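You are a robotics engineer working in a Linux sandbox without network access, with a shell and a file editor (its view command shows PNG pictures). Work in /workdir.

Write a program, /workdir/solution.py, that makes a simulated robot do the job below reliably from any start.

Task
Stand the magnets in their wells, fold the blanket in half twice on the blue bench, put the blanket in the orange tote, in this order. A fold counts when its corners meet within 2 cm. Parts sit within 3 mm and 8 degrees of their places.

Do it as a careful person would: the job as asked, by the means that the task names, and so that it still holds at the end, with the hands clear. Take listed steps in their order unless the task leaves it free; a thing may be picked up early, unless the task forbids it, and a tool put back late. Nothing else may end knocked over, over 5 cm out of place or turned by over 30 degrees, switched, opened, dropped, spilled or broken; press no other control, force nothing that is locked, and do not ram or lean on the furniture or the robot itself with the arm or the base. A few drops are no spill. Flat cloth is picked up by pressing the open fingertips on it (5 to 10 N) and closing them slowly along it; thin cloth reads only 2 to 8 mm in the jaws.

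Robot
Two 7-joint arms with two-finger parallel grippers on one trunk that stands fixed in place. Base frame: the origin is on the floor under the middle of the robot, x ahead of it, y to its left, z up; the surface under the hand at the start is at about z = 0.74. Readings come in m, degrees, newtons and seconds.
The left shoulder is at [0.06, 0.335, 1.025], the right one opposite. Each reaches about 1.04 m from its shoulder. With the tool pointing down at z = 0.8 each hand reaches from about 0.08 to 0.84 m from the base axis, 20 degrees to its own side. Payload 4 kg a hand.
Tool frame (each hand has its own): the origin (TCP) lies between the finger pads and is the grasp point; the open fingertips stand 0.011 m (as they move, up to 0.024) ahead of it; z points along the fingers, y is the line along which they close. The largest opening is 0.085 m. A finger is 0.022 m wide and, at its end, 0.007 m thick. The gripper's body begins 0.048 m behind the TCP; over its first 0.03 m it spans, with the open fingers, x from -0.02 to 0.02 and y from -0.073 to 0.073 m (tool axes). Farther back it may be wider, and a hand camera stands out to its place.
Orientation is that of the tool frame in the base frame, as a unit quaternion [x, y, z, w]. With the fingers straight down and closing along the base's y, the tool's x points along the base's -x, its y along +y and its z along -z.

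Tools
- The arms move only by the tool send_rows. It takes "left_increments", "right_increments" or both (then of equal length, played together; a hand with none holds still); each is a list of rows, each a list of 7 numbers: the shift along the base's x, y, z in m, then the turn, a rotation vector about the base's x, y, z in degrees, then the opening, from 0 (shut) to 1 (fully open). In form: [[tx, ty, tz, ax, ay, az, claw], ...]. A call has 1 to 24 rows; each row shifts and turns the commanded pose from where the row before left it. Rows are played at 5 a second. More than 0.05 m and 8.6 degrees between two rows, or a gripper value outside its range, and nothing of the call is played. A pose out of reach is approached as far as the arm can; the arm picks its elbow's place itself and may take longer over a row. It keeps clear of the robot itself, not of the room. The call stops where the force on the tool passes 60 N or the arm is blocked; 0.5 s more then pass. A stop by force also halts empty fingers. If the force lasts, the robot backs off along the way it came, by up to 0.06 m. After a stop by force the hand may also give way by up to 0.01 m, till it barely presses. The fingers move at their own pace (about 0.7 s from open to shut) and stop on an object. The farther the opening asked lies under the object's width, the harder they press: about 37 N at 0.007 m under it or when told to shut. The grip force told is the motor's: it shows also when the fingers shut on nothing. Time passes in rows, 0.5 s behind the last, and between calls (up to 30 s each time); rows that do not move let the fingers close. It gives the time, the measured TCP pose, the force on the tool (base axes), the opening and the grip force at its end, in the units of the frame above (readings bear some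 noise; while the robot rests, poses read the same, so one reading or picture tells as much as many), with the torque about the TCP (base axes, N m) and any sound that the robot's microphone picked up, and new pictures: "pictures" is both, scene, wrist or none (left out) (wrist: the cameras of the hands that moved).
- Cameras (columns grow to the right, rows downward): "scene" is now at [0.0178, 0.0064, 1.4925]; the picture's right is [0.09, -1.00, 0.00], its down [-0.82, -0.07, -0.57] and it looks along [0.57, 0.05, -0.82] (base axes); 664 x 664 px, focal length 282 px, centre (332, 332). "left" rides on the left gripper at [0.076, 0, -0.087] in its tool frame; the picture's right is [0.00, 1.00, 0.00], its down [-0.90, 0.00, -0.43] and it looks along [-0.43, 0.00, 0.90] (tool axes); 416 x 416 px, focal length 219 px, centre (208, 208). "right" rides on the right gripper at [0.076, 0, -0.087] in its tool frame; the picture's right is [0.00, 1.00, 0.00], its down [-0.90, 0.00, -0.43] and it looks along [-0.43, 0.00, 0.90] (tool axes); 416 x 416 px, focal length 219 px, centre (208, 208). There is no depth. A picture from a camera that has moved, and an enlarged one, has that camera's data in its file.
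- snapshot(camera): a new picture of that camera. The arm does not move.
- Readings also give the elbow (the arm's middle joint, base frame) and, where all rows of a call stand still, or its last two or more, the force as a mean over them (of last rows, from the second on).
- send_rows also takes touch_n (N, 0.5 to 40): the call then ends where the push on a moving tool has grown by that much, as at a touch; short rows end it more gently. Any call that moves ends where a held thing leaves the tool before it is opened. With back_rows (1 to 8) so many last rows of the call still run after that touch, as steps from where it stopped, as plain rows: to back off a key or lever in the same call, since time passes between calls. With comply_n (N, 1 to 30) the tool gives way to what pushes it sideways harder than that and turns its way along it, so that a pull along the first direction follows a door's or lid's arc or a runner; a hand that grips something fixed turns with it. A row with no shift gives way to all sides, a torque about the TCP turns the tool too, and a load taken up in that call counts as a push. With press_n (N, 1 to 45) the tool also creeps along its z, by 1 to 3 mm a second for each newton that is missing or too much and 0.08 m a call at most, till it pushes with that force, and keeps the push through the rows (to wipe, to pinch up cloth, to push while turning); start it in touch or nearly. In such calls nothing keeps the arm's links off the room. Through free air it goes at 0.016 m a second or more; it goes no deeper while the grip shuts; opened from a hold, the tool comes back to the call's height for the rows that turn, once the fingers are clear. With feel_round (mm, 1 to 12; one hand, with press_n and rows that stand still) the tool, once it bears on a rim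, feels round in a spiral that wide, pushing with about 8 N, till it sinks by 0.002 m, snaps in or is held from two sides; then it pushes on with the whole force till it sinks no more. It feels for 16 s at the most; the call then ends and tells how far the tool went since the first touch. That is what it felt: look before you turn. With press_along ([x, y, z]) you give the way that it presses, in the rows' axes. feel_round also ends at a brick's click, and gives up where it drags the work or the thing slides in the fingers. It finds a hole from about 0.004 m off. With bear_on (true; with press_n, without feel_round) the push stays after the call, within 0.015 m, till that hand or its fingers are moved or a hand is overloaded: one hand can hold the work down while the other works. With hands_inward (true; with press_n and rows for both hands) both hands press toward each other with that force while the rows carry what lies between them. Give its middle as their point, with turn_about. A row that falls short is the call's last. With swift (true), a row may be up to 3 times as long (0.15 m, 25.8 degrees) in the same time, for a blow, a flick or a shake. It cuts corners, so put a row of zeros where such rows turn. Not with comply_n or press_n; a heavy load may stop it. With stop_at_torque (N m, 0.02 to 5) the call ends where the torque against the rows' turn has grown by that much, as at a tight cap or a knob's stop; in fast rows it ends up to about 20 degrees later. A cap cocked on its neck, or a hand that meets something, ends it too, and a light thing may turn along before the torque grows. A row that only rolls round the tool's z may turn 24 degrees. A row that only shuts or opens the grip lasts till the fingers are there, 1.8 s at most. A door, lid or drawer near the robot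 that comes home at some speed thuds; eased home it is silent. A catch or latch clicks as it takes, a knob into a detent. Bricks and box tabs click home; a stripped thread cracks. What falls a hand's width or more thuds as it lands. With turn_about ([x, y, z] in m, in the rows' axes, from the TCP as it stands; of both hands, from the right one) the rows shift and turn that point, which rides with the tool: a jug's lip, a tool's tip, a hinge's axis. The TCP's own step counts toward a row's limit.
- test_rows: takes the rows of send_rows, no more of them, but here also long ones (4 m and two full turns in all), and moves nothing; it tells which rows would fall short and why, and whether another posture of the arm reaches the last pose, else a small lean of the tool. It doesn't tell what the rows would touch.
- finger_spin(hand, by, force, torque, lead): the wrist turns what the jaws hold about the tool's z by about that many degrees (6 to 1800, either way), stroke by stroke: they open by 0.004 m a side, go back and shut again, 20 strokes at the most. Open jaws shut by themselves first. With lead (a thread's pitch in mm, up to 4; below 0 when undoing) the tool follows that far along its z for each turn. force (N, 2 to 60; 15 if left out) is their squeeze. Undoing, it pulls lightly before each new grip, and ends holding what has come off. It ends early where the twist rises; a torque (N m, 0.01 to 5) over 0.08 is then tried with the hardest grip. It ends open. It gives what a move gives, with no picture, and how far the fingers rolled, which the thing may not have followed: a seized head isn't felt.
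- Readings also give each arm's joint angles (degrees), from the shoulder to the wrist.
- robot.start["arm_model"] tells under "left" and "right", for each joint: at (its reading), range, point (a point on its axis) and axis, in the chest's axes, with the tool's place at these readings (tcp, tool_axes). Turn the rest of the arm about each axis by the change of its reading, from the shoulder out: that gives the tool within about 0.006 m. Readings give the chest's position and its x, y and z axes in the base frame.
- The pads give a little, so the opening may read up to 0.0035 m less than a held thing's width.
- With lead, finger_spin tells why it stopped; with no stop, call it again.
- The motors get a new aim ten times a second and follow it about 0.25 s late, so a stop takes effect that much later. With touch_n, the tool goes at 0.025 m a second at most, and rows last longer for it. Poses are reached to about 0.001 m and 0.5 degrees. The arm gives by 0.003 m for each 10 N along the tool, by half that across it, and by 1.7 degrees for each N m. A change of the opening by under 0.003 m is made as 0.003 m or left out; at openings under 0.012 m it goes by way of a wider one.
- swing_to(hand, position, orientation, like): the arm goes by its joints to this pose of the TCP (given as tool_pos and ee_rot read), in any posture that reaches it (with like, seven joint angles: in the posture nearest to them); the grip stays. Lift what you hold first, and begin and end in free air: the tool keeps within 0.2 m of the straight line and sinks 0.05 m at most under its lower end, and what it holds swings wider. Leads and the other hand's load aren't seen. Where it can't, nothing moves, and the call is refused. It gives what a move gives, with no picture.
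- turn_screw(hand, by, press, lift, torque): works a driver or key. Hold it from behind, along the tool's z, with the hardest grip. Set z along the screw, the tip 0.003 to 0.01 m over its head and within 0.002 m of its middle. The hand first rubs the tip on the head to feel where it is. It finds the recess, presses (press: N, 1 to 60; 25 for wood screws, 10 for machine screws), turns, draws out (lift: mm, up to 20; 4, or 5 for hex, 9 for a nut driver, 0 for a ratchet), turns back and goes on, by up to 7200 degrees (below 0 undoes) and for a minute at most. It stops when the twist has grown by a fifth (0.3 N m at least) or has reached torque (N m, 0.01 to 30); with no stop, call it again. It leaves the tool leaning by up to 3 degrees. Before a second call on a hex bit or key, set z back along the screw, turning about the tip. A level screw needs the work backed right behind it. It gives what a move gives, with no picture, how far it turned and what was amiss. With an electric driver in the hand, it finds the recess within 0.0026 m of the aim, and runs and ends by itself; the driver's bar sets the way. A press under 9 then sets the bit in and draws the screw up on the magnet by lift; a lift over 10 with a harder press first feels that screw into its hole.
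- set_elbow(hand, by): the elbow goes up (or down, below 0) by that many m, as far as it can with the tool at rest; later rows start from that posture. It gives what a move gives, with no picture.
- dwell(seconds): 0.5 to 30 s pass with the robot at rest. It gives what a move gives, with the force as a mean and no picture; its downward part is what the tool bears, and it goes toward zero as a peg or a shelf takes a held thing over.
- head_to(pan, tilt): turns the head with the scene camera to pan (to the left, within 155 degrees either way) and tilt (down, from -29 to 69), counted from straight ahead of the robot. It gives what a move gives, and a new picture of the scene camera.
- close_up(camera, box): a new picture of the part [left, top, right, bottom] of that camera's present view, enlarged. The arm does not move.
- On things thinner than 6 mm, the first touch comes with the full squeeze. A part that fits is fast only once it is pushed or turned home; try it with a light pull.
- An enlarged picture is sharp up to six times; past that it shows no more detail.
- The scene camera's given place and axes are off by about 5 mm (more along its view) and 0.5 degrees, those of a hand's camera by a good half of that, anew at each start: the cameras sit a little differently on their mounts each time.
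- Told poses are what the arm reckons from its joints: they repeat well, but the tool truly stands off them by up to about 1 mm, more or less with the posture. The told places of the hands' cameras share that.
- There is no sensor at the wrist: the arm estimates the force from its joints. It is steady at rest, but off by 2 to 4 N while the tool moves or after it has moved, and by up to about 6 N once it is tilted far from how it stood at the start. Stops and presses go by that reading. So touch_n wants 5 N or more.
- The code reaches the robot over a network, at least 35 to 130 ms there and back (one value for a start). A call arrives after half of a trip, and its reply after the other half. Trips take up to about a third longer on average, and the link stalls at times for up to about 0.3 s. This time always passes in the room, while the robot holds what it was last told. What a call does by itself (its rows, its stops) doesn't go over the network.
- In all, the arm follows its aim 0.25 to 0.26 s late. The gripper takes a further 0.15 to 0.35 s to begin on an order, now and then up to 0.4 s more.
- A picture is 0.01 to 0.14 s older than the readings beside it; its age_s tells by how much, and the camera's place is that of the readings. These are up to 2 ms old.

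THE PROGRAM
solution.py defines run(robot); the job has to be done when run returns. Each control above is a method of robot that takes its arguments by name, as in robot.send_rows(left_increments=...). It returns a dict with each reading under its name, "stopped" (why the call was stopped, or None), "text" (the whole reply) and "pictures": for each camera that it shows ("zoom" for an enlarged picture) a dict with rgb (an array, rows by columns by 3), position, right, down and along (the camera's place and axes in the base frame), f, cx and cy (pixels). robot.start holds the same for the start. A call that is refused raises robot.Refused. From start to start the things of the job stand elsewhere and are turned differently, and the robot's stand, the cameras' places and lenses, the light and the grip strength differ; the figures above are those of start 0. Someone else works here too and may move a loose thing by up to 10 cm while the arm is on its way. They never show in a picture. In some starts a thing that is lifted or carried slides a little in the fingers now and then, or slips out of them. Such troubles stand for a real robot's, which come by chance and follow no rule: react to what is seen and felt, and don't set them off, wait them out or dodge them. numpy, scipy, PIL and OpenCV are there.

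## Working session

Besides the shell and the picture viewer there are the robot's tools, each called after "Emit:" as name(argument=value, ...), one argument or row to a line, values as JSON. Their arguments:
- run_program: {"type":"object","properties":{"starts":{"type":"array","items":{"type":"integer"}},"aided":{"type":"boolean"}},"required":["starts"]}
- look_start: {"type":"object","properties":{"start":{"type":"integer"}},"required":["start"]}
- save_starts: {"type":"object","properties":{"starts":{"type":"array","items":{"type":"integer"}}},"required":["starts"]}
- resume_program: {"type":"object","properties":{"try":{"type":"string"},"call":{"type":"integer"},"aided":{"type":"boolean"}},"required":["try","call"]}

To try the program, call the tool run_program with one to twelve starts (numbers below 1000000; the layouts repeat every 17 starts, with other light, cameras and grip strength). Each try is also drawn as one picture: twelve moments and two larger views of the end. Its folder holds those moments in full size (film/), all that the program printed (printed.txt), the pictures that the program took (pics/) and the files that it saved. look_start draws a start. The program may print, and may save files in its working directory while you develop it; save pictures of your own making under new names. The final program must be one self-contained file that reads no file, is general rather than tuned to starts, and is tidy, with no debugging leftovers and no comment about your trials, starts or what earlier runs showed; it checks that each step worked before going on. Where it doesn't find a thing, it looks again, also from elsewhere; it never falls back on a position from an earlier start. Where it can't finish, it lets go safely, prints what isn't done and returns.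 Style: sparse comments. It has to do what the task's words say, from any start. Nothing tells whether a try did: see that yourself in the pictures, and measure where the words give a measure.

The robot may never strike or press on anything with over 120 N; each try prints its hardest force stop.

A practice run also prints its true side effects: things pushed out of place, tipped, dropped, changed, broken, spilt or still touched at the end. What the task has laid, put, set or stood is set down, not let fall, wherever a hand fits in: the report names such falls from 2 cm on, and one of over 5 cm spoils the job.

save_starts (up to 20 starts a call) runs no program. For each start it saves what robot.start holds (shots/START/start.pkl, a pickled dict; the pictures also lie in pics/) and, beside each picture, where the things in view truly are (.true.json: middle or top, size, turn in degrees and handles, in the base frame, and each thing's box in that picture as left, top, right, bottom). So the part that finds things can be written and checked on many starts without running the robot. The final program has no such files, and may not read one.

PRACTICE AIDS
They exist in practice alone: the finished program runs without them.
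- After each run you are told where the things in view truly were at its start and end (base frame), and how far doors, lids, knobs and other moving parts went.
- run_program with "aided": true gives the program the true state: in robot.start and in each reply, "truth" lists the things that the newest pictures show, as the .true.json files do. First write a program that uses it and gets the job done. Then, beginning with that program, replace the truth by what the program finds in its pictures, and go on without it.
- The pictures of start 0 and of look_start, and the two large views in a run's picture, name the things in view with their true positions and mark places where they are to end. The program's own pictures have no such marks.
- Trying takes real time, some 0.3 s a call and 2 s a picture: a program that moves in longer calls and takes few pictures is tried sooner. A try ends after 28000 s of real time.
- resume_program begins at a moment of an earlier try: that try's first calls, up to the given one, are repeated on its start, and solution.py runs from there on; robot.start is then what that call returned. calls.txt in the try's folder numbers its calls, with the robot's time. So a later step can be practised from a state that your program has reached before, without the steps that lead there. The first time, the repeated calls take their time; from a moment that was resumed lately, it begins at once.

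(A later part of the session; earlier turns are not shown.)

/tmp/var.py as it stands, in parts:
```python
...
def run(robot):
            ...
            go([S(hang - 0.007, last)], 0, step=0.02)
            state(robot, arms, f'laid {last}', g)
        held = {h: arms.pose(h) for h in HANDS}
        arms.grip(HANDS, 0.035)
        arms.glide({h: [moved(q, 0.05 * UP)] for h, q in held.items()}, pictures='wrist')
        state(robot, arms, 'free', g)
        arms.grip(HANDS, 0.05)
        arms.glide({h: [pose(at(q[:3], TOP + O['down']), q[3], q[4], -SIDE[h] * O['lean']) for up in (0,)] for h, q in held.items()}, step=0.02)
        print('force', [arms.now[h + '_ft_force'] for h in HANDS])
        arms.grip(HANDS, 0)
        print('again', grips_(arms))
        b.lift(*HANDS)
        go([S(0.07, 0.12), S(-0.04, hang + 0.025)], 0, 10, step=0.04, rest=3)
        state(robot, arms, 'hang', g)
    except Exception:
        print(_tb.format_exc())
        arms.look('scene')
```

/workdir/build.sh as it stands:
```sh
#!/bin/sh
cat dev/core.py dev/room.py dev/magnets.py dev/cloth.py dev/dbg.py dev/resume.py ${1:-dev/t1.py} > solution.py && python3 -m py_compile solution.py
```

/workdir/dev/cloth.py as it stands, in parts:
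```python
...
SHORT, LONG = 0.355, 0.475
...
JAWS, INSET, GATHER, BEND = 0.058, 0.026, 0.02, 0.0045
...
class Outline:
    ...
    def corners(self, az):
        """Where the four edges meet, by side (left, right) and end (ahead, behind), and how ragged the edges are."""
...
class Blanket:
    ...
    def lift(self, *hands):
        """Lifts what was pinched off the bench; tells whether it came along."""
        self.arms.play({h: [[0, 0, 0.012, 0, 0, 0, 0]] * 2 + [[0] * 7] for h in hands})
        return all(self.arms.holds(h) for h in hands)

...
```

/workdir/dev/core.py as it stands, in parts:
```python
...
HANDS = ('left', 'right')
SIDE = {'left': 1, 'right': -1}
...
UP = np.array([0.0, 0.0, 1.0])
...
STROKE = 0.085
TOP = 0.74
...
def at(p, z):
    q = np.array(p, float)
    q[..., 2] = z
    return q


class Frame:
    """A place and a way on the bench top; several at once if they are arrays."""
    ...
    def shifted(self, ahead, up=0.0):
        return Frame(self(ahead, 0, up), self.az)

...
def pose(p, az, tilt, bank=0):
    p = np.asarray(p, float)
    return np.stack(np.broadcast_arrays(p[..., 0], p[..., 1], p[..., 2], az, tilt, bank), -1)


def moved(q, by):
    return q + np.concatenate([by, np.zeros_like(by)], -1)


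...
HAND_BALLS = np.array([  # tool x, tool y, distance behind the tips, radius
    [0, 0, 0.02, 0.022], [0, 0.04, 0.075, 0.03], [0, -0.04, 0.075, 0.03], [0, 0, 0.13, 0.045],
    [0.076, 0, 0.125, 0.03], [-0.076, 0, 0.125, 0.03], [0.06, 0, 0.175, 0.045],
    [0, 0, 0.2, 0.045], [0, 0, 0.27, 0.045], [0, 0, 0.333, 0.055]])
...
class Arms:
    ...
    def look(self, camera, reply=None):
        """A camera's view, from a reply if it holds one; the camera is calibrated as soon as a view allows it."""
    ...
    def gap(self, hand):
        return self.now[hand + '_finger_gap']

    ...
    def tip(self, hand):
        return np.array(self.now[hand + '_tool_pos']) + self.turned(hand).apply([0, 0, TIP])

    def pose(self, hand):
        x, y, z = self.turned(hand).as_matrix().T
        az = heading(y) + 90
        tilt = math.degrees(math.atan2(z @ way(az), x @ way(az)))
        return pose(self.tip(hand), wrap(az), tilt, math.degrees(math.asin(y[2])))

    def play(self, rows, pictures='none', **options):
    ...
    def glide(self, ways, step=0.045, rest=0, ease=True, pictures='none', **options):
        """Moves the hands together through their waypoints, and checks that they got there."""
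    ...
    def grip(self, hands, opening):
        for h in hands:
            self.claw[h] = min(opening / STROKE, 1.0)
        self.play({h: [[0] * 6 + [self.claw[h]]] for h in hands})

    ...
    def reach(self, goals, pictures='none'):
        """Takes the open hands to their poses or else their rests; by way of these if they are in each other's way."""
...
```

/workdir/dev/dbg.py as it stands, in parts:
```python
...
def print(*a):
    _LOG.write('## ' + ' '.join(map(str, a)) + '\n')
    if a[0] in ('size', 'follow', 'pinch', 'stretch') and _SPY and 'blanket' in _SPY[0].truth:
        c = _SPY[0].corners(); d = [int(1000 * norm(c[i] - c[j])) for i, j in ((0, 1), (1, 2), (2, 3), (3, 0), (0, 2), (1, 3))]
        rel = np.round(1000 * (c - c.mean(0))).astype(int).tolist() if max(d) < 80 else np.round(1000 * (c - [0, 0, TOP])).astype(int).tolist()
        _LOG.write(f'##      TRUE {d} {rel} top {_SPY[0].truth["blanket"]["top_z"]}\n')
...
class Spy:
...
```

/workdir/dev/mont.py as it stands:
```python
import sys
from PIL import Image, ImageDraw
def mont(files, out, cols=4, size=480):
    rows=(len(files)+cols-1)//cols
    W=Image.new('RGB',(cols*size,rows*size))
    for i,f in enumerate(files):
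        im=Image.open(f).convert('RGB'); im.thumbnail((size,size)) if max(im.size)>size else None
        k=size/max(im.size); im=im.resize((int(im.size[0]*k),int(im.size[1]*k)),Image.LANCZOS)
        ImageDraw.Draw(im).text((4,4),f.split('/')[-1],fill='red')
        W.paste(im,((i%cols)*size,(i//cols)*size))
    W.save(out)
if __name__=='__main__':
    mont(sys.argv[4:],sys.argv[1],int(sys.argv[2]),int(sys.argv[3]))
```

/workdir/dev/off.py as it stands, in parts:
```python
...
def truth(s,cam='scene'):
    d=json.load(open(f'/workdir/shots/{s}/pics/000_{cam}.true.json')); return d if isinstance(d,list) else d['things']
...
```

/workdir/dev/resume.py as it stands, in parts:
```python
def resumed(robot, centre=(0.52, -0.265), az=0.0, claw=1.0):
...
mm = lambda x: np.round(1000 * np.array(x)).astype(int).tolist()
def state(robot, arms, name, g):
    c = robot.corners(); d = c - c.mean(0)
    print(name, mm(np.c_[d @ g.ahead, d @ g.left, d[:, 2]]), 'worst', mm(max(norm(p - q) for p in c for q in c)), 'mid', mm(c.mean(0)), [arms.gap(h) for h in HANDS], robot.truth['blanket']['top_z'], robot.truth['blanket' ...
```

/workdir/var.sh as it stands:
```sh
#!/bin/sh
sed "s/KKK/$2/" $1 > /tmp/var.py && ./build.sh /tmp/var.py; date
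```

View /workdir/v/m.png

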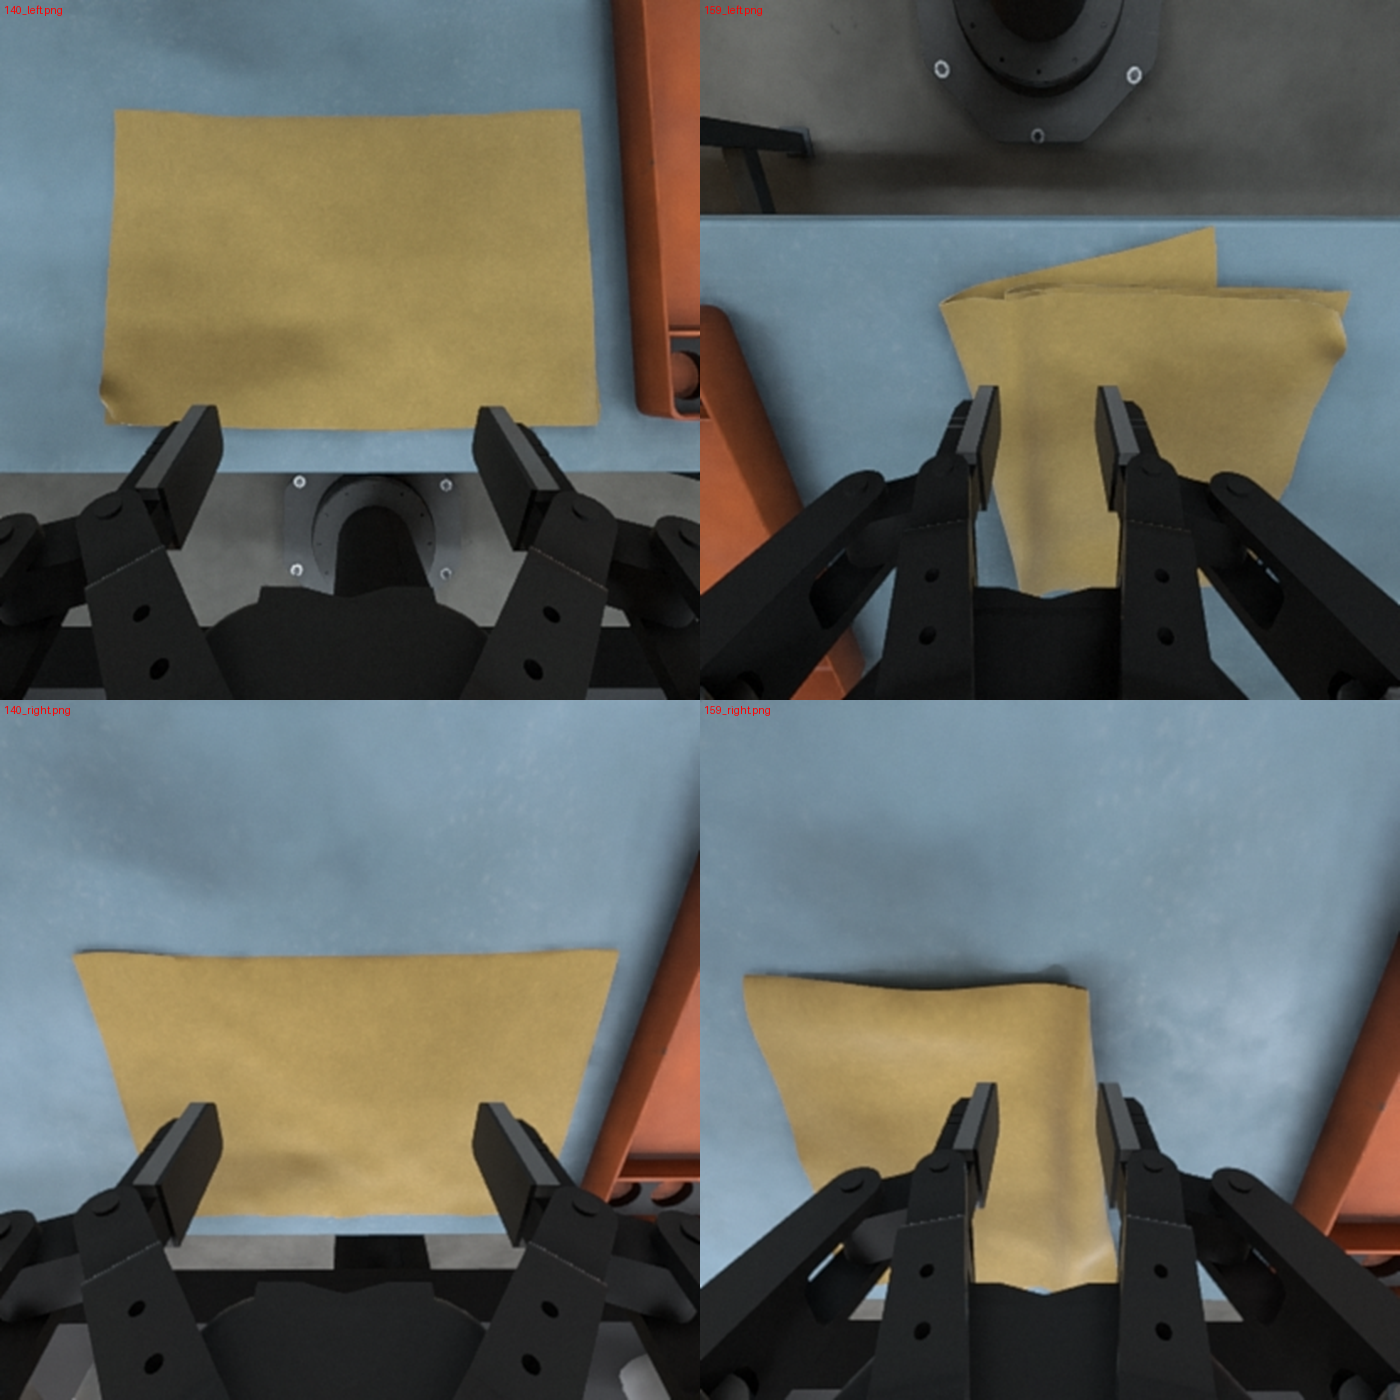

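```bash
cd /workdir && for r in 049 050 051 052 053; do echo "=== $r"; grep '^##' runs/${r}_start1/log.txt | grep -v -E 'shift|Trace' | cut -c1-200; done; cat dev/t22.py
```

```text
=== 049
## packing [(8.3, 90.0, 1), (3.6, 90.0, -1), (8.1, -90.0, 1), (10.3, -90.0, -1)]
## over moved [0, 0, 0, 0] hands [(0, 4.1, -0.12, 0.0626, 0.0, [0.5, 0.1, 1.1], [-0.22, 0.08, 0.08]), (0, 3.6, 0.09, 0.0619, 0.1, [-1.1, 0.0, 2.3], [-0.17, -0.31, 0.13])]
## pressed moved [0, 0, 0, 0] hands [(1, -2.4, -0.22, 0.0632, 2.3, [-1.7, 0.3, 11.3], [0.02, 0.12, -0.04]), (1, -2.3, 0.11, 0.0629, 2.9, [-3.0, -0.7, 11.4], [-0.16, -0.15, 0.08])]
## gathered moved [28, 27, -23, -22] hands [(2, 3.6, -0.47, 0.0105, 1.6, [-1.3, -0.6, 13.2], [-0.05, 0.15, -0.07]), (2, 3.4, 0.37, 0.0109, 2.8, [-0.7, -1.6, 14.2], [-0.16, -0.25, -0.06])]
## eased moved [28, 27, -23, -22] hands [(2, 3.6, -0.39, 0.0105, 2.1, [-0.7, 0.3, 11.6], [-0.05, 0.15, -0.07]), (2, 3.4, 0.37, 0.0109, 3.1, [0.2, -1.2, 11.1], [-0.13, -0.29, -0.06])]
## shut moved [33, 31, -30, -24] hands [(2, 3.5, -0.8, 0.0031, 7.2, [-0.6, -0.2, 12.0], [0.11, 0.11, -0.09]), (2, 3.4, 0.78, 0.0041, 7.1, [-2.0, -0.1, 10.7], [-0.09, -0.58, 0.01])]
## lifted moved [35, 27, -36, -26] hands [(0, 21.2, -0.39, 0.0027, 5.4, [1.0, -1.2, -1.7], [-0.08, 0.08, -0.13]), (0, 20.3, 0.36, 0.0031, 3.5, [-2.0, 1.5, -1.1], [-0.07, -0.43, 0.04])]
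## follow [0.0027, 0.0031]
##      TRUE [340, 32, 345, 17, 356, 329] [[258, -121, 45], [256, 219, 44], [284, 235, 46], [269, -110, 38]] top 1.012
## follow [0.0027, 0.0031]
##      TRUE [345, 21, 355, 12, 366, 334] [[352, -125, 1], [347, 220, 1], [351, 241, 1], [346, -114, 1]] top 0.775
## banks [array([-90.    ,  10.0659,   0.    ]), array([89.7373,  9.6557,  0.2218])]
## size
##      TRUE [345, 21, 355, 12, 366, 334] [[352, -125, 1], [347, 220, 1], [351, 241, 1], [347, -114, 1]] top 0.757
=== 050
## packing [(8.3, 90.0, 1), (3.6, 90.0, -1), (8.1, -90.0, 1), (10.3, -90.0, -1)]
## over moved [0, 0, 0, 0] [0, 0, 0, 0] hands [(0, 6.7, -0.2, 0.0452, 0.2, [0.9, 0.1, 1.3], [-0.19, 0.18, 0.06]), (0, 7.3, 0.09, 0.0452, 0.1, [-2.5, 0.1, 2.9], [-0.15, -0.45, 0.1])]
## pressed moved [0, 0, 0, 0] [0, 0, 0, 0] hands [(1, 1.0, -0.38, 0.0459, 1.8, [-2.1, 0.7, 13.0], [-0.03, 0.18, -0.04]), (1, 0.5, 0.17, 0.0456, 0.9, [-1.3, 0.1, 11.1], [-0.3, -0.23, 0.06])]
## gathered moved [20, 23, -14, -15] [0, 2, 3, 0] hands [(4, 3.5, -0.72, 0.0105, 1.5, [0.2, 1.1, 14.1], [-0.04, -0.03, -0.07]), (2, 2.8, 0.44, 0.0105, 0.4, [-1.6, -0.2, 12.7], [-0.2, -0.29, -0.08])]
## eased moved [20, 23, -14, -15] [0, 2, 3, 0] hands [(4, 3.5, -0.56, 0.0099, 0.6, [0.7, 0.5, 10.6], [-0.06, -0.06, -0.07]), (2, 2.8, 0.44, 0.0105, 0.6, [-1.2, 0.0, 11.1], [-0.19, -0.33, -0.08])]
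## shut moved [23, 24, -16, -17] [-1, 2, 3, 0] hands [(3, 3.1, -0.47, 0.0027, 7.1, [0.4, 0.6, 11.0], [-0.08, 0.13, -0.04]), (3, 3.0, 0.59, 0.0024, 31.0, [-0.9, 0.0, 9.4], [-0.2, -0.34, 0.05])]
## lifted moved [20, 23, -17, -20] [1, 1, 1, -1] hands [(1, 21.3, -0.23, 0.0027, 7.6, [0.8, 0.0, -1.7], [-0.06, 0.09, -0.16]), (0, 20.5, 0.27, 0.0024, 30.9, [-0.5, -1.4, -0.1], [0.08, -0.35, -0.21])]
## follow [0.0027, 0.0024]
##      TRUE [343, 16, 353, 11, 351, 345] [[251, -121, 32], [258, 222, 40], [266, 230, 28], [262, -123, 33]] top 1.009
## follow [0.0027, 0.0024]
##      TRUE [346, 13, 355, 5, 352, 349] [[335, -121, 2], [345, 225, 3], [333, 231, 1], [339, -124, 1]] top 0.772
## banks [array([-90.0528,   9.8972,  -0.3299]), array([89.9193, 10.0588, -0.0071])]
## size
##      TRUE [346, 13, 355, 5, 352, 349] [[335, -121, 2], [345, 225, 3], [333, 231, 1], [339, -124, 1]] top 0.755
=== 051
## packing [(8.4, 90.0, 1), (3.8, 90.0, -1), (8.4, -90.0, 1), (9.6, -90.0, -1)]
## gathered moved [18, 18, -13, -12] [0, 2, 3, 1] hands [(3, 3.6, 0.0095, 0.9), (2, 2.6, 0.0109, 0.6)]
## lifted moved [21, 22, -18, -20] [0, 0, 1, -1] hands [(0, 23.0, 0.0027, 9.9), (0, 21.5, 0.0024, 31.0)]
## follow [0.0027, 0.0024]
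##      TRUE [344, 17, 352, 10, 351, 345] [[249, -121, 34], [257, 223, 40], [268, 230, 28], [259, -122, 34]] top 1.01
## follow [0.0024, 0.0024]
##      TRUE [347, 13, 355, 4, 352, 350] [[336, -122, 2], [345, 225, 3], [333, 230, 1], [339, -125, 1]] top 0.773
## size [-3.6408 -5.9904] [-6.1254 -3.0685] [0.0758 0.7932 1.2914 2.297 ] [ 0.3343  0.2304  0.3352 -0.121   0.5656  0.2306  0.5696 -0.1184]
##      TRUE [347, 13, 355, 5, 352, 350] [[335, -122, 2], [345, 225, 3], [333, 230, 1], [339, -125, 1]] top 0.755
## refine 0 [3.8, -1.4]
## refine 1 [-0.2, -3.2]
## gathered moved [-15, 10, 7, -13] [3, 3, 5, 5] hands [(4, 7.4, 0.0105, 2.6), (-2, 2.0, 0.0109, 1.5)]
## lifted moved [-27, 13, 3, -22] [-5, 2, 9, -1] hands [(0, 28.2, 0.0027, 4.6), (0, 19.1, 0.0044, 30.9)]
## follow [0.0027, 0.0044]
##      TRUE [35, 61, 94, 138, 77, 140] [[329, 154, 27], [353, 180, 33], [402, 161, 1], [440, 75, 1]] top 0.937
## follow [0.0027, 0.0048]
##      TRUE [32, 104, 131, 123, 136, 114] [[325, 77, 1], [347, 101, 1], [427, 168, 1], [442, 37, 1]] top 0.78
## laid [[19, -60, 0], [-5, -38, 0], [-72, 42, 0], [59, 57, 0]] worst 137 mid [385, 96, 741] [0.0027, 0.0048] 0.78 0.28
## free [[15, -60, 0], [-6, -36, 0], [-69, 40, 0], [59, 55, 0]] worst 131 mid [385, 100, 741] [0.0347, 0.0357] 0.779 0.29
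## again [[21, -60, 0], [4, -44, 0], [-84, 48, 0], [59, 57, 0]] worst 151 mid [378, 90, 741] [0.0027, 0.0041] 0.79 0.27
## follow [0.0027, 0.0037]
##      TRUE [27, 117, 88, 132, 141, 106] [[420, -106, 72], [444, -109, 60], [533, -60, 1], [524, -148, 2]] top 0.968
## follow [0.0027, 0.0041]
##      TRUE [24, 175, 39, 165, 199, 142] [[414, -210, 5], [431, -192, 5], [583, -105, 1], [564, -140, 1]] top 0.794
## tote [[45, -84, 2], [29, -67, 2], [-51, 85, -2], [-23, 65, -2]] worst 194 mid [500, -163, 743] [0.0258, 0.0258] 0.793 0.31
## size [64.4847 61.2156] [45.167  18.0335] [16.9178 18.4247  3.8492 27.3514] [ 0.4309 -0.1329  0.4036 -0.3733  0.7135 -0.1284  0.6589 -0.3608]
##      TRUE [23, 171, 34, 163, 194, 141] [[416, -208, 5], [433, -192, 5], [585, -112, 1], [565, -140, 1]] top 0.793
=== 052
## packing [(8.4, 90.0, 1), (3.8, 90.0, -1), (8.4, -90.0, 1), (9.6, -90.0, -1)]
## gathered moved [8, 7, 0, -4] [-1, 1, 0, -2] hands [(1, 3.1, 0.0299, 0.1), (1, 2.5, 0.0289, 0.8)]
## lifted moved [22, 25, -18, -21] [2, 2, 0, -1] hands [(2, 30.0, 0.0027, 6.4), (2, 28.6, 0.0027, 3.8)]
## follow [0.0027, 0.0027]
##      TRUE [345, 14, 352, 9, 351, 346] [[253, -121, 32], [257, 224, 38], [263, 230, 26], [262, -122, 33]] top 1.009
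## follow [0.0027, 0.0027]
##      TRUE [347, 12, 354, 4, 351, 350] [[335, -120, 2], [345, 227, 3], [333, 231, 1], [338, -123, 1]] top 0.771
## size [-3.9962 -4.    ] [-5.849  -4.0207] [0.     1.5    1.7895 2.5862] [ 0.3354  0.232   0.3337 -0.119   0.567   0.232   0.5672 -0.119 ]
##      TRUE [347, 12, 353, 3, 351, 349] [[335, -120, 2], [345, 227, 3], [333, 231, 1], [338, -122, 1]] top 0.755
## refine 0 [3.8, -0.0]
## refine 1 [1.3, 0.3]
## gathered moved [-18, 25, 26, -19] [5, -3, -3, 6] hands [(2, 7.0, 0.015, 12.8), (-1, 2.1, 0.0112, 3.9)]
## lifted moved [-24, 26, 24, -24] [-1, -5, -3, -1] hands [(-1, 29.2, 0.0129, 30.4), (1, 19.2, 0.0044, 30.8)]
## follow [0.0129, 0.0044]
##      TRUE [36, 97, 32, 90, 81, 113] [[338, 157, 20], [341, 186, 42], [415, 138, 1], [410, 106, 1]] top 0.937
## follow [0.0129, 0.0048]
##      TRUE [18, 81, 35, 68, 81, 60] [[345, 100, 1], [353, 83, 3], [423, 124, 1], [413, 90, 1]] top 0.777
## laid [[-1, -39, -1], [16, -30, 1], [-25, 39, -1], [9, 30, -1]] worst 82 mid [384, 99, 742] [0.0129, 0.0048] 0.777 0.25
## free [[-2, -38, -1], [15, -30, 1], [-24, 39, -1], [10, 30, -1]] worst 80 mid [383, 102, 742] [0.0347, 0.0347] 0.775 0.27
## again [[0, -39, 0], [18, -34, 1], [-28, 41, -1], [9, 33, -1]] worst 88 mid [380, 97, 742] [0.0024, 0.0044] 0.786 0.25
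## follow [0.0024, 0.0041]
##      TRUE [45, 124, 31, 95, 98, 121] [[449, -104, 29], [442, -103, 74], [543, -106, 1], [534, -136, 1]] top 0.967
## follow [0.0024, 0.0044]
##      TRUE [39, 210, 39, 149, 184, 177] [[448, -168, 7], [437, -206, 5], [620, -103, 20], [586, -110, 1]] top 0.781
## tote [[19, -75, 0], [57, -86, -2], [-41, 97, 9], [-35, 64, -6]] worst 208 mid [525, -150, 747] [0.0265, 0.0265] 0.782 0.31
## size [36.5367 92.3713] [45.4391 21.8764] [16.8973 18.1581 11.858  23.7434] [ 0.4545 -0.1478  0.4133 -0.3579  0.7336 -0.101   0.6727 -0.3639]
##      TRUE [39, 207, 36, 149, 182, 176] [[450, -169, 7], [439, -207, 5], [622, -109, 16], [589, -115, 1]] top 0.782
=== 053
## size [ -7.7319 -10.2407] [-9.1271 -4.7354] [1.5672 1.2994 0.9895 1.7321] [ 0.7897  0.2476  0.3228  0.2313  0.804  -0.0979  0.3397 -0.1185]
##      TRUE [346, 465, 349, 472, 588, 579] [[335, -123, 1], [327, 223, 1], [792, 247, 1], [807, -102, 1]] top 0.753
## refine 0 [-2.2]
## refine 1 [7.8]
## packing [(8.4, 90.0, 1), (3.8, 90.0, -1), (8.4, -90.0, 1), (9.6, -90.0, -1)]
## pinch [(0.0031, 4.9), (0.0027, 7.7)]
##      TRUE [349, 424, 352, 434, 559, 549] [[357, -123, 1], [350, 226, 1], [774, 250, 1], [791, -102, 1]] top 0.758
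## follow [0.0027, 0.0027]
##      TRUE [341, 15, 352, 11, 348, 345] [[256, -119, 34], [265, 222, 45], [272, 229, 33], [267, -123, 36]] top 1.012
## follow [0.0027, 0.0024]
##      TRUE [347, 12, 355, 3, 352, 350] [[339, -121, 2], [350, 226, 3], [339, 231, 1], [341, -124, 1]] top 0.769
## size [-0.2065 -4.1941] [-3.4563 -2.6856] [0.8742 0.331  2.0392 1.7743] [ 0.3384  0.2332  0.3345 -0.1216  0.5724  0.2286  0.5693 -0.1222]
##      TRUE [347, 12, 355, 3, 352, 350] [[339, -121, 2], [350, 226, 3], [339, 231, 1], [341, -124, 1]] top 0.755
## tote [ 0.5201 -0.2651  0.74  ] -0.14604949951171875 0.3464002311229706 0.2298547476530075 True
## refine 0 [-1.3, -1.0]
## refine 1 [2.8, 0.7]
## pinch [(0.0037, 5.1), (0.0044, 31.1)]
##      TRUE [292, 11, 320, 28, 296, 316] [[339, -91, 1], [346, 201, 3], [335, 205, 1], [355, -115, 1]] top 0.759
## follow [0.0027, 0.0044]
##      TRUE [27, 72, 86, 136, 78, 138] [[347, 162, 13], [362, 174, 33], [424, 153, 1], [447, 70, 1]] top 0.932
## follow [0.0031, 0.0048]
##      TRUE [19, 92, 98, 119, 98, 101] [[346, 109, 1], [360, 96, 3], [437, 147, 8], [450, 50, 1]] top 0.786
## size [47.9868  1.7784] [ 34.6221 -10.8953] [25.6951 11.9638 14.2544 22.8628] [ 0.355   0.161   0.3321 -0.0634  0.6197  0.0979  0.5586 -0.0706]
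##      TRUE [19, 92, 99, 120, 99, 101] [[346, 109, 1], [360, 96, 3], [437, 148, 4], [450, 49, 1]] top 0.778
## pinch [(0.0024, 31.2), (0.0037, 31.1)]
##      TRUE [21, 94, 99, 120, 108, 98] [[333, 88, 1], [354, 82, 3], [429, 139, 8], [444, 41, 1]] top 0.777
## pinch [(0.0037, 10.7)]
##      TRUE [21, 95, 99, 120, 108, 99] [[331, 83, 1], [351, 76, 3], [425, 136, 8], [443, 38, 1]] top 0.777
## follow [0.0027, 0.0031]
##      TRUE [37, 152, 123, 155, 175, 127] [[425, -105, 65], [462, -108, 72], [568, -25, 1], [561, -148, 3]] top 0.971
## follow [0.0027, 0.0037]
##      TRUE [32, 207, 79, 160, 233, 132] [[421, -201, 6], [453, -205, 7], [627, -93, 24], [571, -144, 1]] top 0.787
## size [39.4989 82.1074] [48.4924 13.4005] [10.731   9.2816 19.058   9.3344] [ 0.4264 -0.161   0.4234 -0.3779  0.7067 -0.1045  0.6738 -0.362 ]
##      TRUE [32, 195, 62, 160, 222, 133] [[424, -202, 5], [456, -206, 7], [626, -110, 1], [573, -143, 1]] top 0.786


def xpinch(robot, b, poses, opening, press, ahead):
    arms = b.arms
    c0 = robot.corners()
    for h in poses:
        arms.claw[h] = opening / STROKE
    low = 0.008 - 0.012 * (opening / STROKE) ** 2
    arms.glide({h: [moved(q, up * UP) for up in (0.04, low)] for h, q in poses.items()})
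    def rep(name):
        print(name, 'moved', mm((robot.corners() - c0) @ ahead), mm((robot.corners() - c0) @ np.cross(UP, ahead)), 'hands', [(mm((arms.tip(h) - poses[h][:3]) @ ahead), round(1000 * (arms.tip(h)[2] - TOP), 1), arms.gap(h), arms.now[h + '_grasp_force']) for h in poses])
    widths = np.r_[np.full(4, opening), np.linspace(opening, 0.012, round(opening / 0.007))]
    arms.play({h: np.c_[np.zeros((len(widths), 6)), widths / STROKE] for h in poses}, press_n=press, press_along=[0, 0, -1])
    rep('gathered')
    for h in poses: arms.claw[h] = 0
    arms.play({h: [[0, 0, 0.0006, 0, 0, 0, 0]] * 6 + [[0, 0, 0.012, 0, 0, 0, 0]] * 2 for h in poses})
    rep('lifted')

def run(robot):
    robot = Spy(robot)
    try:
        arms, bench = resumed(robot, claw=1.0)
        b = Blanket(arms, bench, 0.0275)
        arms.rise(*HANDS)
        c = at(robot.corners(), TOP)
        c[1] += [-0.008, 0.006, 0]
        f, width = crease(np.array([[c[2], c[1]], [c[3], c[0]]]))
        stations, second, sign = b.layout.plan_folds(f, b.place())
        opening, aim = KKK
        grips = b.layout.astride(f, width)[0]
        arms.reach({h: moved(q, 0.06 * UP) for h, q in grips.items()})
        xpinch(robot, b, grips, 0.042, 14, f.ahead)
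        b.follow(b.layout.track(f, grips, stations))
        b.sweep_off(0.03 * unit(at(stations[-1].origin - stations[0].origin, 0)))
        corners = b.measure(second, SHORT, LONG / 2)
        f, width = crease(b.refine(corners, [0, 1]), (1, 0.4) if second.left @ bench.ahead < 0 else (0.4, 1))
        packet = f.shifted(sign * 0.04)
        f = f.shifted(-sign * aim)
        grips = b.layout.astride(f, width)[0]
        xpinch(robot, b, grips, opening, 14, sign * f.ahead)
        b.follow(b.layout.track(f, grips, trail(packet, sign, SHORT / 2, 0.02, last=0.006)))
        g = Frame(f.origin, f.az + 180 * (sign < 0))
        state(robot, arms, 'laid', g)
        held = {h: arms.pose(h) for h in HANDS}
        arms.grip(HANDS, 0.035)
        for h in HANDS: arms.call('close_up', camera=h, box=[108, 130, 308, 330])
        arms.glide({h: [moved(q, 0.07 * UP)] for h, q in held.items()}, pictures='wrist')
        state(robot, arms, 'free', g)
        arms.glide({h: [moved(q, -0.002 * UP)] for h, q in held.items()})
        for h in HANDS: arms.claw[h] = 0
        arms.play({h: [[0, 0, 0.0003, 0, 0, 0, 0]] * 7 + [[0, 0, 0.012, 0, 0, 0, 0]] * 2 for h in HANDS})
        state(robot, arms, 'again', g)
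        start = line(*(at(held[h][:3], TOP) for h in HANDS))
        tote = b.layout.into_tote(b.place(), start, sign, SHORT / 2)
        b.follow(b.layout.track(start, held, tote))
        b.sweep_off(0.02 * sign * tote[0].ahead)
        state(robot, arms, 'tote', Frame(f.origin, tote[0].az + 180 * (sign < 0)))
        b.measure(Frame(b.place().origin, tote[0].az), SHORT / 2, LONG / 2, TOP + FLOOR + 0.002)
    except Exception:
        print(_tb.format_exc())
        arms.look('scene')
```

```bash
cd /workdir && cat > dev/t25.py <<'EOF'


HAND_BALLS[5] = [0, 0, 0.125, 0.03]
def grips_(arms): return [(arms.gap(h), arms.now[h + '_grasp_force']) for h in HANDS]
def back(opening): return 0.0134 * (opening / STROKE) ** 2.7

def run(robot):
    robot = Spy(robot)
    try:
        O = dict(strokes=((0.076, 0.03), (0.076, 0.022)), tilt=0, drag=0.04, last=0.014, pin=0.04, pics=True, regrip=True)
        O.update(KKK); print(O)
        arms, bench = resumed(robot, claw=1.0)
        b = Blanket(arms, bench, 0.0275)
        f, width = Frame(np.array([0.4535, 0.0545, TOP]), 89.8), 0.235
        g = Frame(f.origin, -90.0)
        az = {'left': 179.8, 'right': -0.2}
        def poses(s, bank=0, tilt=0):
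            return {h: pose(s(0, SIDE[h] * (width / 2 - INSET)), az[h], O['tilt'] + (tilt if h == 'right' else -tilt), bank * -SIDE[h]) for h in HANDS}
        grips = poses(f)
        c0 = robot.corners()
        def rep(name):
            print(name, 'moved', mm((robot.corners() - c0) @ f.ahead), mm((robot.corners() - c0) @ f.left), 'top', robot.truth['blanket']['top_z'], [(mm((arms.tip(h) - grips[h][:3]) @ f.ahead), round(1000 * (arms.tip(h)[2] - TOP), 1), arms.gap(h), arms.now[h + '_grasp_force'], arms.now[h + '_ft_force'][2]) for h in HANDS])
        def stroke(grips, wide, narrow, above):
            for h in HANDS: arms.claw[h] = wide / STROKE
            arms.glide({h: [moved(q, up * UP) for up in above + [0.007 - back(wide)]] for h, q in grips.items()}, rest=1)
            arms.play({h: [[0] * 6 + [wide / STROKE]] * 4 for h in HANDS}, press_n=8, press_along=[0, 0, -1])
            w = np.linspace(wide, narrow, round((wide - narrow) / 0.006) + 1)
            arms.play({h: np.c_[np.zeros((len(w) - 1, 2)), -0.6 * np.diff(back(w)), np.zeros((len(w) - 1, 3)), w[1:] / STROKE] for h in HANDS}, press_n=8, press_along=[0, 0, -1])
            for h in HANDS: arms.claw[h] = narrow / STROKE
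            rep('stroke')
            arms.glide({h: [moved(q, 0.008 * UP)] for h, q in grips.items()}, ease=False, pictures='wrist' if O['pics'] else 'none')
        arms.reach({h: moved(q, 0.06 * UP) for h, q in grips.items()})
        taken = 0
        for i, (wide, narrow) in enumerate(O['strokes']):
            if i: arms.grip(HANDS, wide); rep('reopened')
            stroke(grips, wide, narrow, [] if i else [0.04])
            taken += (wide - narrow) / 2
        taken += narrow / 2 - 0.006
        arms.grip(HANDS, 0)
        rep('shut')
        b.lift(*HANDS)
        def go(stations, bank, tilt=0, **k):
            arms.glide({h: [poses(s, bank, tilt)[h] for s in stations] for h in HANDS}, **k)
        packet = f.shifted(0.02)
        hang = SHORT / 2 - taken
        S = lambda a, up: packet.shifted(-(a - SHORT / 4), up)
        go([S(0.07, 0.1), S(-0.04, hang + 0.025)], 0, 5, step=0.04, rest=3)
        state(robot, arms, f'hang {hang} {mm(arms.tip("left")[2] - robot.corners()[:, 2])}', g)
        go([S(0.07, hang - 0.055), S(hang - 0.011, O['drag']), S(hang - 0.007, O['last'])], 0, step=0.028)
        state(robot, arms, f'laid', g)
        held = {h: arms.pose(h) for h in HANDS}
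        arms.grip(HANDS, 0.035)
        arms.glide({h: [moved(q, 0.01 * g.ahead), moved(q, 0.03 * g.ahead + 0.03 * UP), moved(q, 0.03 * g.ahead + 0.08 * UP)] for h, q in held.items()}, step=0.02, pictures='wrist')
        state(robot, arms, 'free', g)
    except Exception:
        print(_tb.format_exc())
        arms.look('scene')
EOF
./var.sh dev/t25.py "{}"
```

```text
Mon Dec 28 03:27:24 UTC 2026
```

Emit:
resume_program(
  try="054_start1",
  call=106,
  aided=true,
)

```text
start 1: the program ran to its end; ended at 381 s after 19 calls; force stops 0; side effects: none; picture: runs/057_start1/film.png
truly, at the start (base frame, m): magnet middle [0.575, -0.422, 0.757], turned 58.0 degrees; magnet middle [0.352, -0.42, 0.757], turned 84.0 degrees; magnet middle [0.464, -0.437, 0.757], turned -59.0 degrees; magnet middle [0.646, -0.451, 0.757], turned -143.0 degrees; magnet middle [0.78, -0.303, 0.757], turned -150.0 degrees; blanket middle [0.621, 0.149, 0.76], its own corners [[0.463, 0.176, 0.741], [0.582, 0.106, 0.741], [0.682, 0.225, 0.746], [0.626, 0.102, 0.741]], 23% lying open; blue bench top [0.625, 0.234, 0.74], turned 90.0 degrees; orange tote top [0.548, -0.265, 0.744], turned -90.0 degrees; spool washer middle [0.56, -0.585, 0.745], turned -90.0 degrees; small wire spool middle [0.45, -0.628, 0.769], turned -90.0 degrees; tote middle [0.52, -0.265, 0.756], turned -90.0 degrees; brake disc middle [0.56, -0.66, 0.745], turned -90.0 degrees; brake spring middle [0.61, -0.725, 0.75], turned -90.0 degrees; wing nut middle [0.61, -0.795, 0.75], turned -90.0 degrees
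truly, at the end (base frame, m): magnet middle [0.575, -0.422, 0.757], turned 58.0 degrees; magnet middle [0.352, -0.42, 0.757], turned 84.0 degrees; magnet middle [0.464, -0.437, 0.757], turned -59.0 degrees; magnet middle [0.646, -0.451, 0.757], turned -143.0 degrees; magnet middle [0.78, -0.303, 0.757], turned -150.0 degrees; blanket middle [0.446, 0.087, 0.745], its own corners [[0.324, 0.153, 0.741], [0.345, 0.164, 0.746], [0.332, 0.166, 0.744], [0.328, 0.162, 0.741]], 25% lying open; blue bench top [0.625, 0.234, 0.74], turned 90.0 degrees; orange tote top [0.548, -0.265, 0.744], turned -90.0 degrees; tote middle [0.52, -0.265, 0.756], turned -90.0 degrees
```

```bash
cd /workdir; grep '^##' runs/057_start1/log.txt | cut -c1-260; ls runs/057_start1/pics/*.png; python3 dev/mont.py v/m.png 3 520 $(ls runs/057_start1/pics/*_left.png | tail -3) $(ls runs/057_start1/pics/*_right.png | tail -3)
```

```text
## {'strokes': ((0.076, 0.03), (0.076, 0.022)), 'tilt': 0, 'drag': 0.04, 'last': 0.014, 'pin': 0.04, 'pics': True, 'regrip': True}
## stroke moved [23, -28, -28, 23] [-3, 3, 3, -2] top 0.773 [(-2, 2.0, 0.0292, 1.0, 9.5), (1, 1.6, 0.0279, 1.1, 7.0)]
## reopened moved [24, -22, -22, 24] [3, 2, 2, 4] top 0.772 [(2, 3.6, 0.0762, 0.0, 0.1), (-2, 1.1, 0.0755, 0.1, -1.2)]
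## stroke moved [50, -51, -51, 50] [1, 3, 4, 2] top 0.788 [(-2, 2.7, 0.0207, 1.7, 5.9), (2, 2.1, 0.0207, 0.1, 7.8)]
## shut moved [55, -51, -51, 56] [9, 2, 2, 9] top 0.792 [(1, 5.0, 0.0044, 30.8, 2.1), (-1, 2.3, 0.0153, 28.0, 3.5)]
## hang 0.1225 [124, 118, 125, 127] [[7, -7, -1], [-7, 10, 5], [-2, -1, -2], [3, -3, -4]] worst 23 mid [340, 208, 764] [0.0044, 0.0153] 0.935 0.05
## laid [[9, -8, -2], [-3, 13, 3], [-4, -1, 1], [-1, -4, -2]] worst 25 mid [333, 160, 743] [0.0044, 0.0153] 0.803 0.21
## free [[8, -8, -2], [-3, 13, 3], [-5, 0, 1], [-1, -4, -2]] worst 24 mid [332, 161, 743] [0.0357, 0.0354] 0.773 0.25
runs/057_start1/pics/140_left.png
runs/057_start1/pics/140_right.png
runs/057_start1/pics/149_left.png
runs/057_start1/pics/149_right.png
runs/057_start1/pics/155_left.png
runs/057_start1/pics/155_right.png
runs/057_start1/pics/161_left.png
runs/057_start1/pics/161_right.png
```

View /workdir/v/m.png

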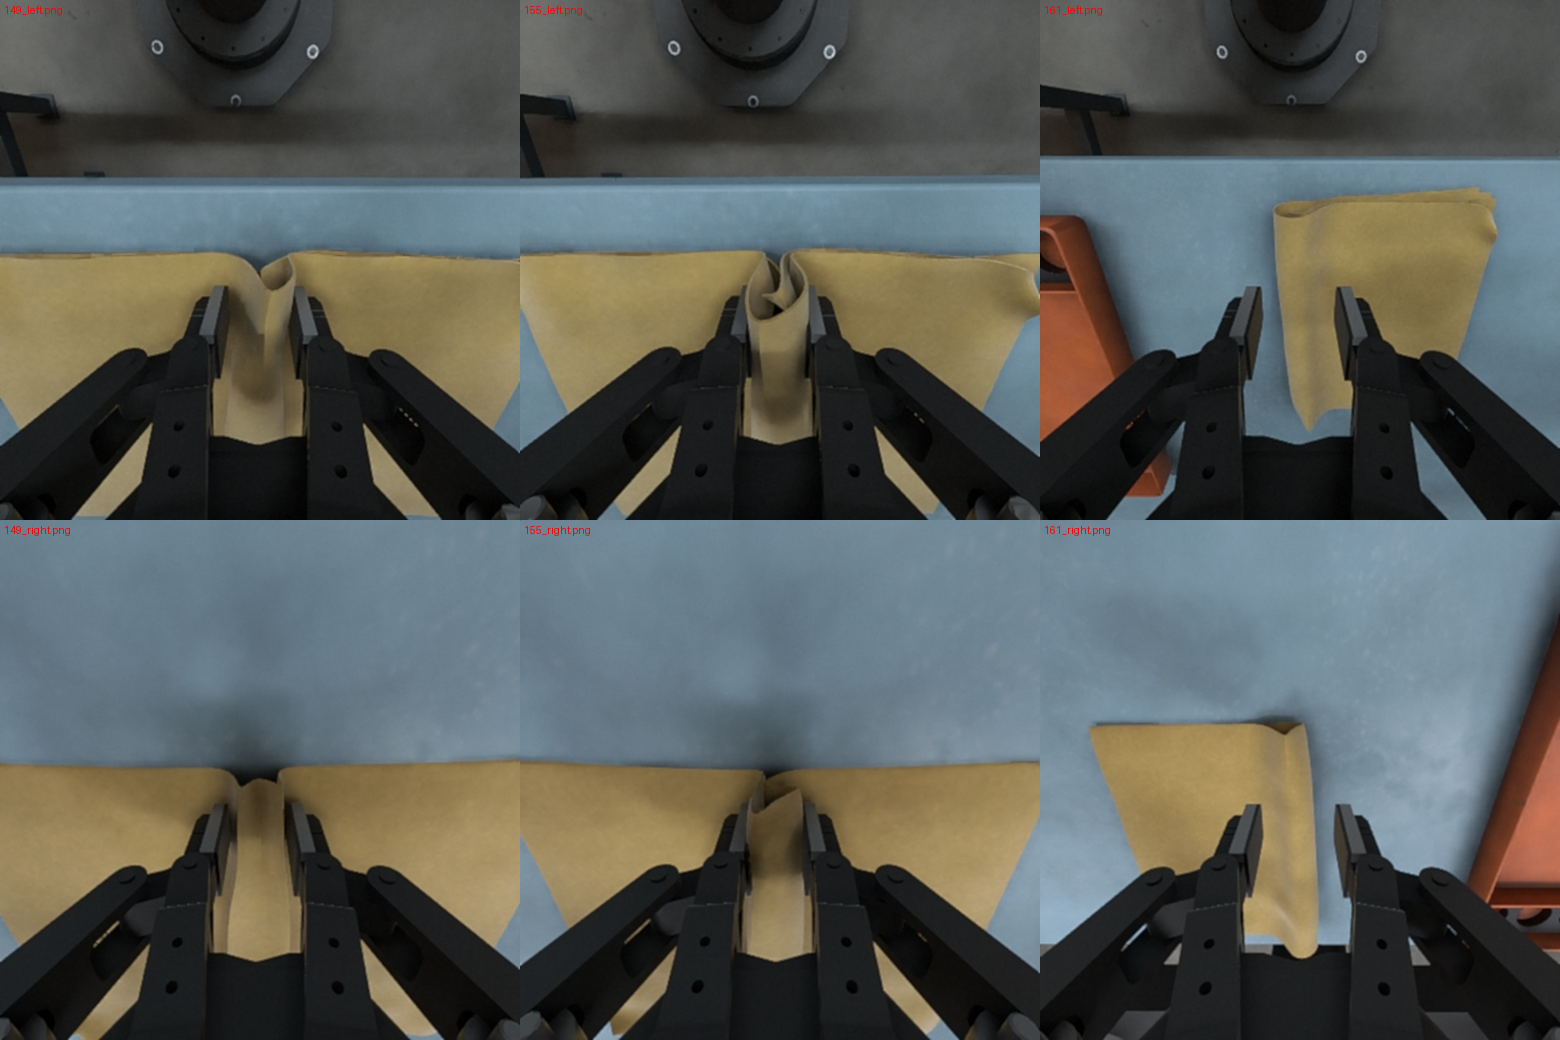

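```bash
cd /workdir && tail -22 runs/057_start1/calls.txt | cut -c1-150; grep -v '^     c ' runs/057_start1/log.txt | grep '^\[' | tail -6 | cut -c1-250
```

```text
104 326.8 s send_rows
105 330.1 s send_rows
106 333.9 s send_rows
107 337.6 s send_rows
108 341.4 s send_rows
109 346.9 s send_rows
110 349.0 s send_rows
111 350.7 s send_rows
112 352.1 s send_rows
113 357.3 s send_rows
114 358.1 s send_rows
115 359.6 s send_rows
116 360.6 s send_rows
117 361.9 s send_rows
118 367.8 s send_rows
119 368.5 s send_rows
120 370.7 s send_rows
121 371.8 s send_rows
122 374.8 s send_rows
123 377.6 s send_rows
124 378.9 s send_rows
125 381.1 s send_rows
[14] send_rows grip<_run_code<_run_module_as_main t=370.7 real=145  | l [0.3613 0.0558 0.745 ] F[0.9, 0.1, 2.1] gap 0.0044 g30.8 q[ 31  40 -16 113  21  30 119] | r [0.5434 0.053  0.7423] F[-1.8, -1.3, 3.5] gap 0.0153 g28.0 q[ 34  58 -10  65  10  58 -
[15] send_rows lift<_run_code<_run_module_as_main t=371.8 real=154  | l [0.3621 0.056  0.7688] F[-0.2, 0.6, -2.9] gap 0.0044 g30.1 q[ 30  37 -18 112  19  34 120] | r [0.5429 0.0525 0.7656] F[-0.9, -1.0, -2.3] gap 0.0153 g27.3 q[ 34  57 -10  65   9  6
[16] send_rows _run_code<_run_module_as_main t=374.8 real=179  | l [0.3625 0.2033 0.8869] F[0.4, -1.1, -0.5] gap 0.0044 g30.8 q[  4  12 -24 123  10  42 146] | r [0.5455 0.2031 0.8873] F[-1.4, -1.2, -1.3] gap 0.0153 g27.2 q[ 49  68  -6  16  10  93 -50
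[17] send_rows _run_code<_run_module_as_main t=377.6 real=206  | l [0.3622 0.0474 0.7557] F[2.0, 0.1, 5.8] gap 0.0044 g30.8 q[ 32  38 -15 112  19  32 119] | r [0.5453 0.0476 0.7537] F[-1.0, 0.0, 2.1] gap 0.0153 g26.7 q[ 34  57  -8  66   8  57 -43]
[18] send_rows grip<_run_code<_run_module_as_main t=378.9 real=215  | l [0.3618 0.0487 0.7547] F[0.4, -0.5, 0.9] gap 0.0357 g0.1 q[ 32  39 -16 112  19  32 119] | r [0.5453 0.0477 0.7538] F[-0.9, 0.0, 2.2] gap 0.0354 g0.0 q[ 34  57  -8  66   8  57 -43
[19] send_rows _run_code<_run_module_as_main t=381.1 real=223 right+left | l [0.3619 0.0176 0.8354] F[0.5, 0.3, -1.4] gap 0.0357 g0.1 q[ 32  32 -20 104  15  46 120] | r [0.5449 0.0179 0.8341] F[-0.8, -1.3, -1.4] gap 0.0354 g0.0 q[ 30  49 -10  68   8 
```

```bash
cd /workdir && cat > dev/t26.py <<'EOF'


HAND_BALLS[5] = [0, 0, 0.125, 0.03]
def grips_(arms): return [(arms.gap(h), arms.now[h + '_grasp_force']) for h in HANDS]
def back(opening): return 0.0134 * (opening / STROKE) ** 2.7

def run(robot):
    robot = Spy(robot)
    try:
        O = dict(cycles=((0.06, 0.0), (0.06, 0.0)), last=0.014)
        O.update(KKK); print(O)
        arms, bench = resumed(robot, claw=0.0)
        b = Blanket(arms, bench, 0.0275)
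        f, width = Frame(np.array([0.4535, 0.0545, TOP]), 89.8), 0.235
        g = Frame(f.origin, -90.0)
        az = {'left': 179.8, 'right': -0.2}
        def poses(s, bank=0, tilt=0):
            return {h: pose(s(0, SIDE[h] * (width / 2 - INSET)), az[h], (tilt if h == 'right' else -tilt), bank * -SIDE[h]) for h in HANDS}
        def go(stations, bank, tilt=0, **k):
            arms.glide({h: [poses(s, bank, tilt)[h] for s in stations] for h in HANDS}, **k)
        packet = f.shifted(0.02)
        hang = 0.1225
        S = lambda a, up: packet.shifted(-(a - SHORT / 4), up)
        for i, (opening, lead) in enumerate(O['cycles']):
            held = {h: arms.pose(h) for h in HANDS}
            arms.grip(HANDS, opening)
            state(robot, arms, 'open', g)
            arms.glide({h: [moved(q, 0.07 * UP)] for h, q in held.items()}, step=0.03, rest=3, pictures='wrist')
            state(robot, arms, 'free', g)
            arms.glide({h: [pose(at(q[:3], TOP + 0.009 - back(opening)) + lead * g.ahead, *q[3:]) for up in (0,)] for h, q in held.items()}, step=0.03)
            w = np.linspace(opening, 0.012, 6)
            arms.play({h: np.c_[np.zeros((len(w) - 1, 2)), -np.diff(back(w)), np.zeros((len(w) - 1, 3)), w[1:] / STROKE] for h in HANDS}, pictures='wrist')
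            arms.grip(HANDS, 0)
            print('again', grips_(arms), [arms.tip(h)[2] - TOP for h in HANDS])
            state(robot, arms, 'shut', g)
            b.lift(*HANDS)
            go([S(0.07, 0.1), S(-0.04, hang + 0.025)], 0, 5, step=0.04, rest=3)
            state(robot, arms, f'hang {hang} {mm(arms.tip("left")[2] - robot.corners()[:, 2])}', g)
            go([S(0.07, hang - 0.055), S(hang - 0.011, 0.04), S(hang - 0.007, O['last'])], 0, step=0.028)
            state(robot, arms, f'laid', g)
    except Exception:
        print(_tb.format_exc())
        arms.look('scene')
EOF
./var.sh dev/t26.py "{}"
```

```text
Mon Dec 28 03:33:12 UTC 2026
```

Emit:
resume_program(
  try="057_start1",
  call=123,
  aided=true,
)

```text
start 1: the program ran to its end; ended at 416 s after 16 calls; force stops 0; side effects: spark blanket is still touched; picture: runs/058_start1/film.png
truly, at the start (base frame, m): magnet middle [0.575, -0.422, 0.757], turned 58.0 degrees; magnet middle [0.352, -0.42, 0.757], turned 84.0 degrees; magnet middle [0.464, -0.437, 0.757], turned -59.0 degrees; magnet middle [0.646, -0.451, 0.757], turned -143.0 degrees; magnet middle [0.78, -0.303, 0.757], turned -150.0 degrees; blanket middle [0.621, 0.149, 0.76], its own corners [[0.463, 0.176, 0.741], [0.582, 0.106, 0.741], [0.682, 0.225, 0.746], [0.626, 0.102, 0.741]], 23% lying open; blue bench top [0.625, 0.234, 0.74], turned 90.0 degrees; orange tote top [0.548, -0.265, 0.744], turned -90.0 degrees; spool washer middle [0.56, -0.585, 0.745], turned -90.0 degrees; small wire spool middle [0.45, -0.628, 0.769], turned -90.0 degrees; tote middle [0.52, -0.265, 0.756], turned -90.0 degrees; brake disc middle [0.56, -0.66, 0.745], turned -90.0 degrees; brake spring middle [0.61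, -0.725, 0.75], turned -90.0 degrees; wing nut middle [0.61, -0.795, 0.75], turned -90.0 degrees
truly, at the end (base frame, m): magnet middle [0.78, -0.303, 0.757], turned -150.0 degrees; blanket middle [0.514, 0.116, 0.752], its own corners [[0.41, 0.191, 0.741], [0.465, 0.201, 0.75], [0.43, 0.202, 0.745], [0.416, 0.199, 0.741]], 17% lying open; blue bench top [0.625, 0.234, 0.74], turned 90.0 degrees; orange tote top [0.548, -0.265, 0.744], turned -90.0 degrees; tote middle [0.52, -0.265, 0.756], turned -90.0 degrees; firebrick liner middle [0.64, 0.474, 0.803], turned -90.0 degrees
```

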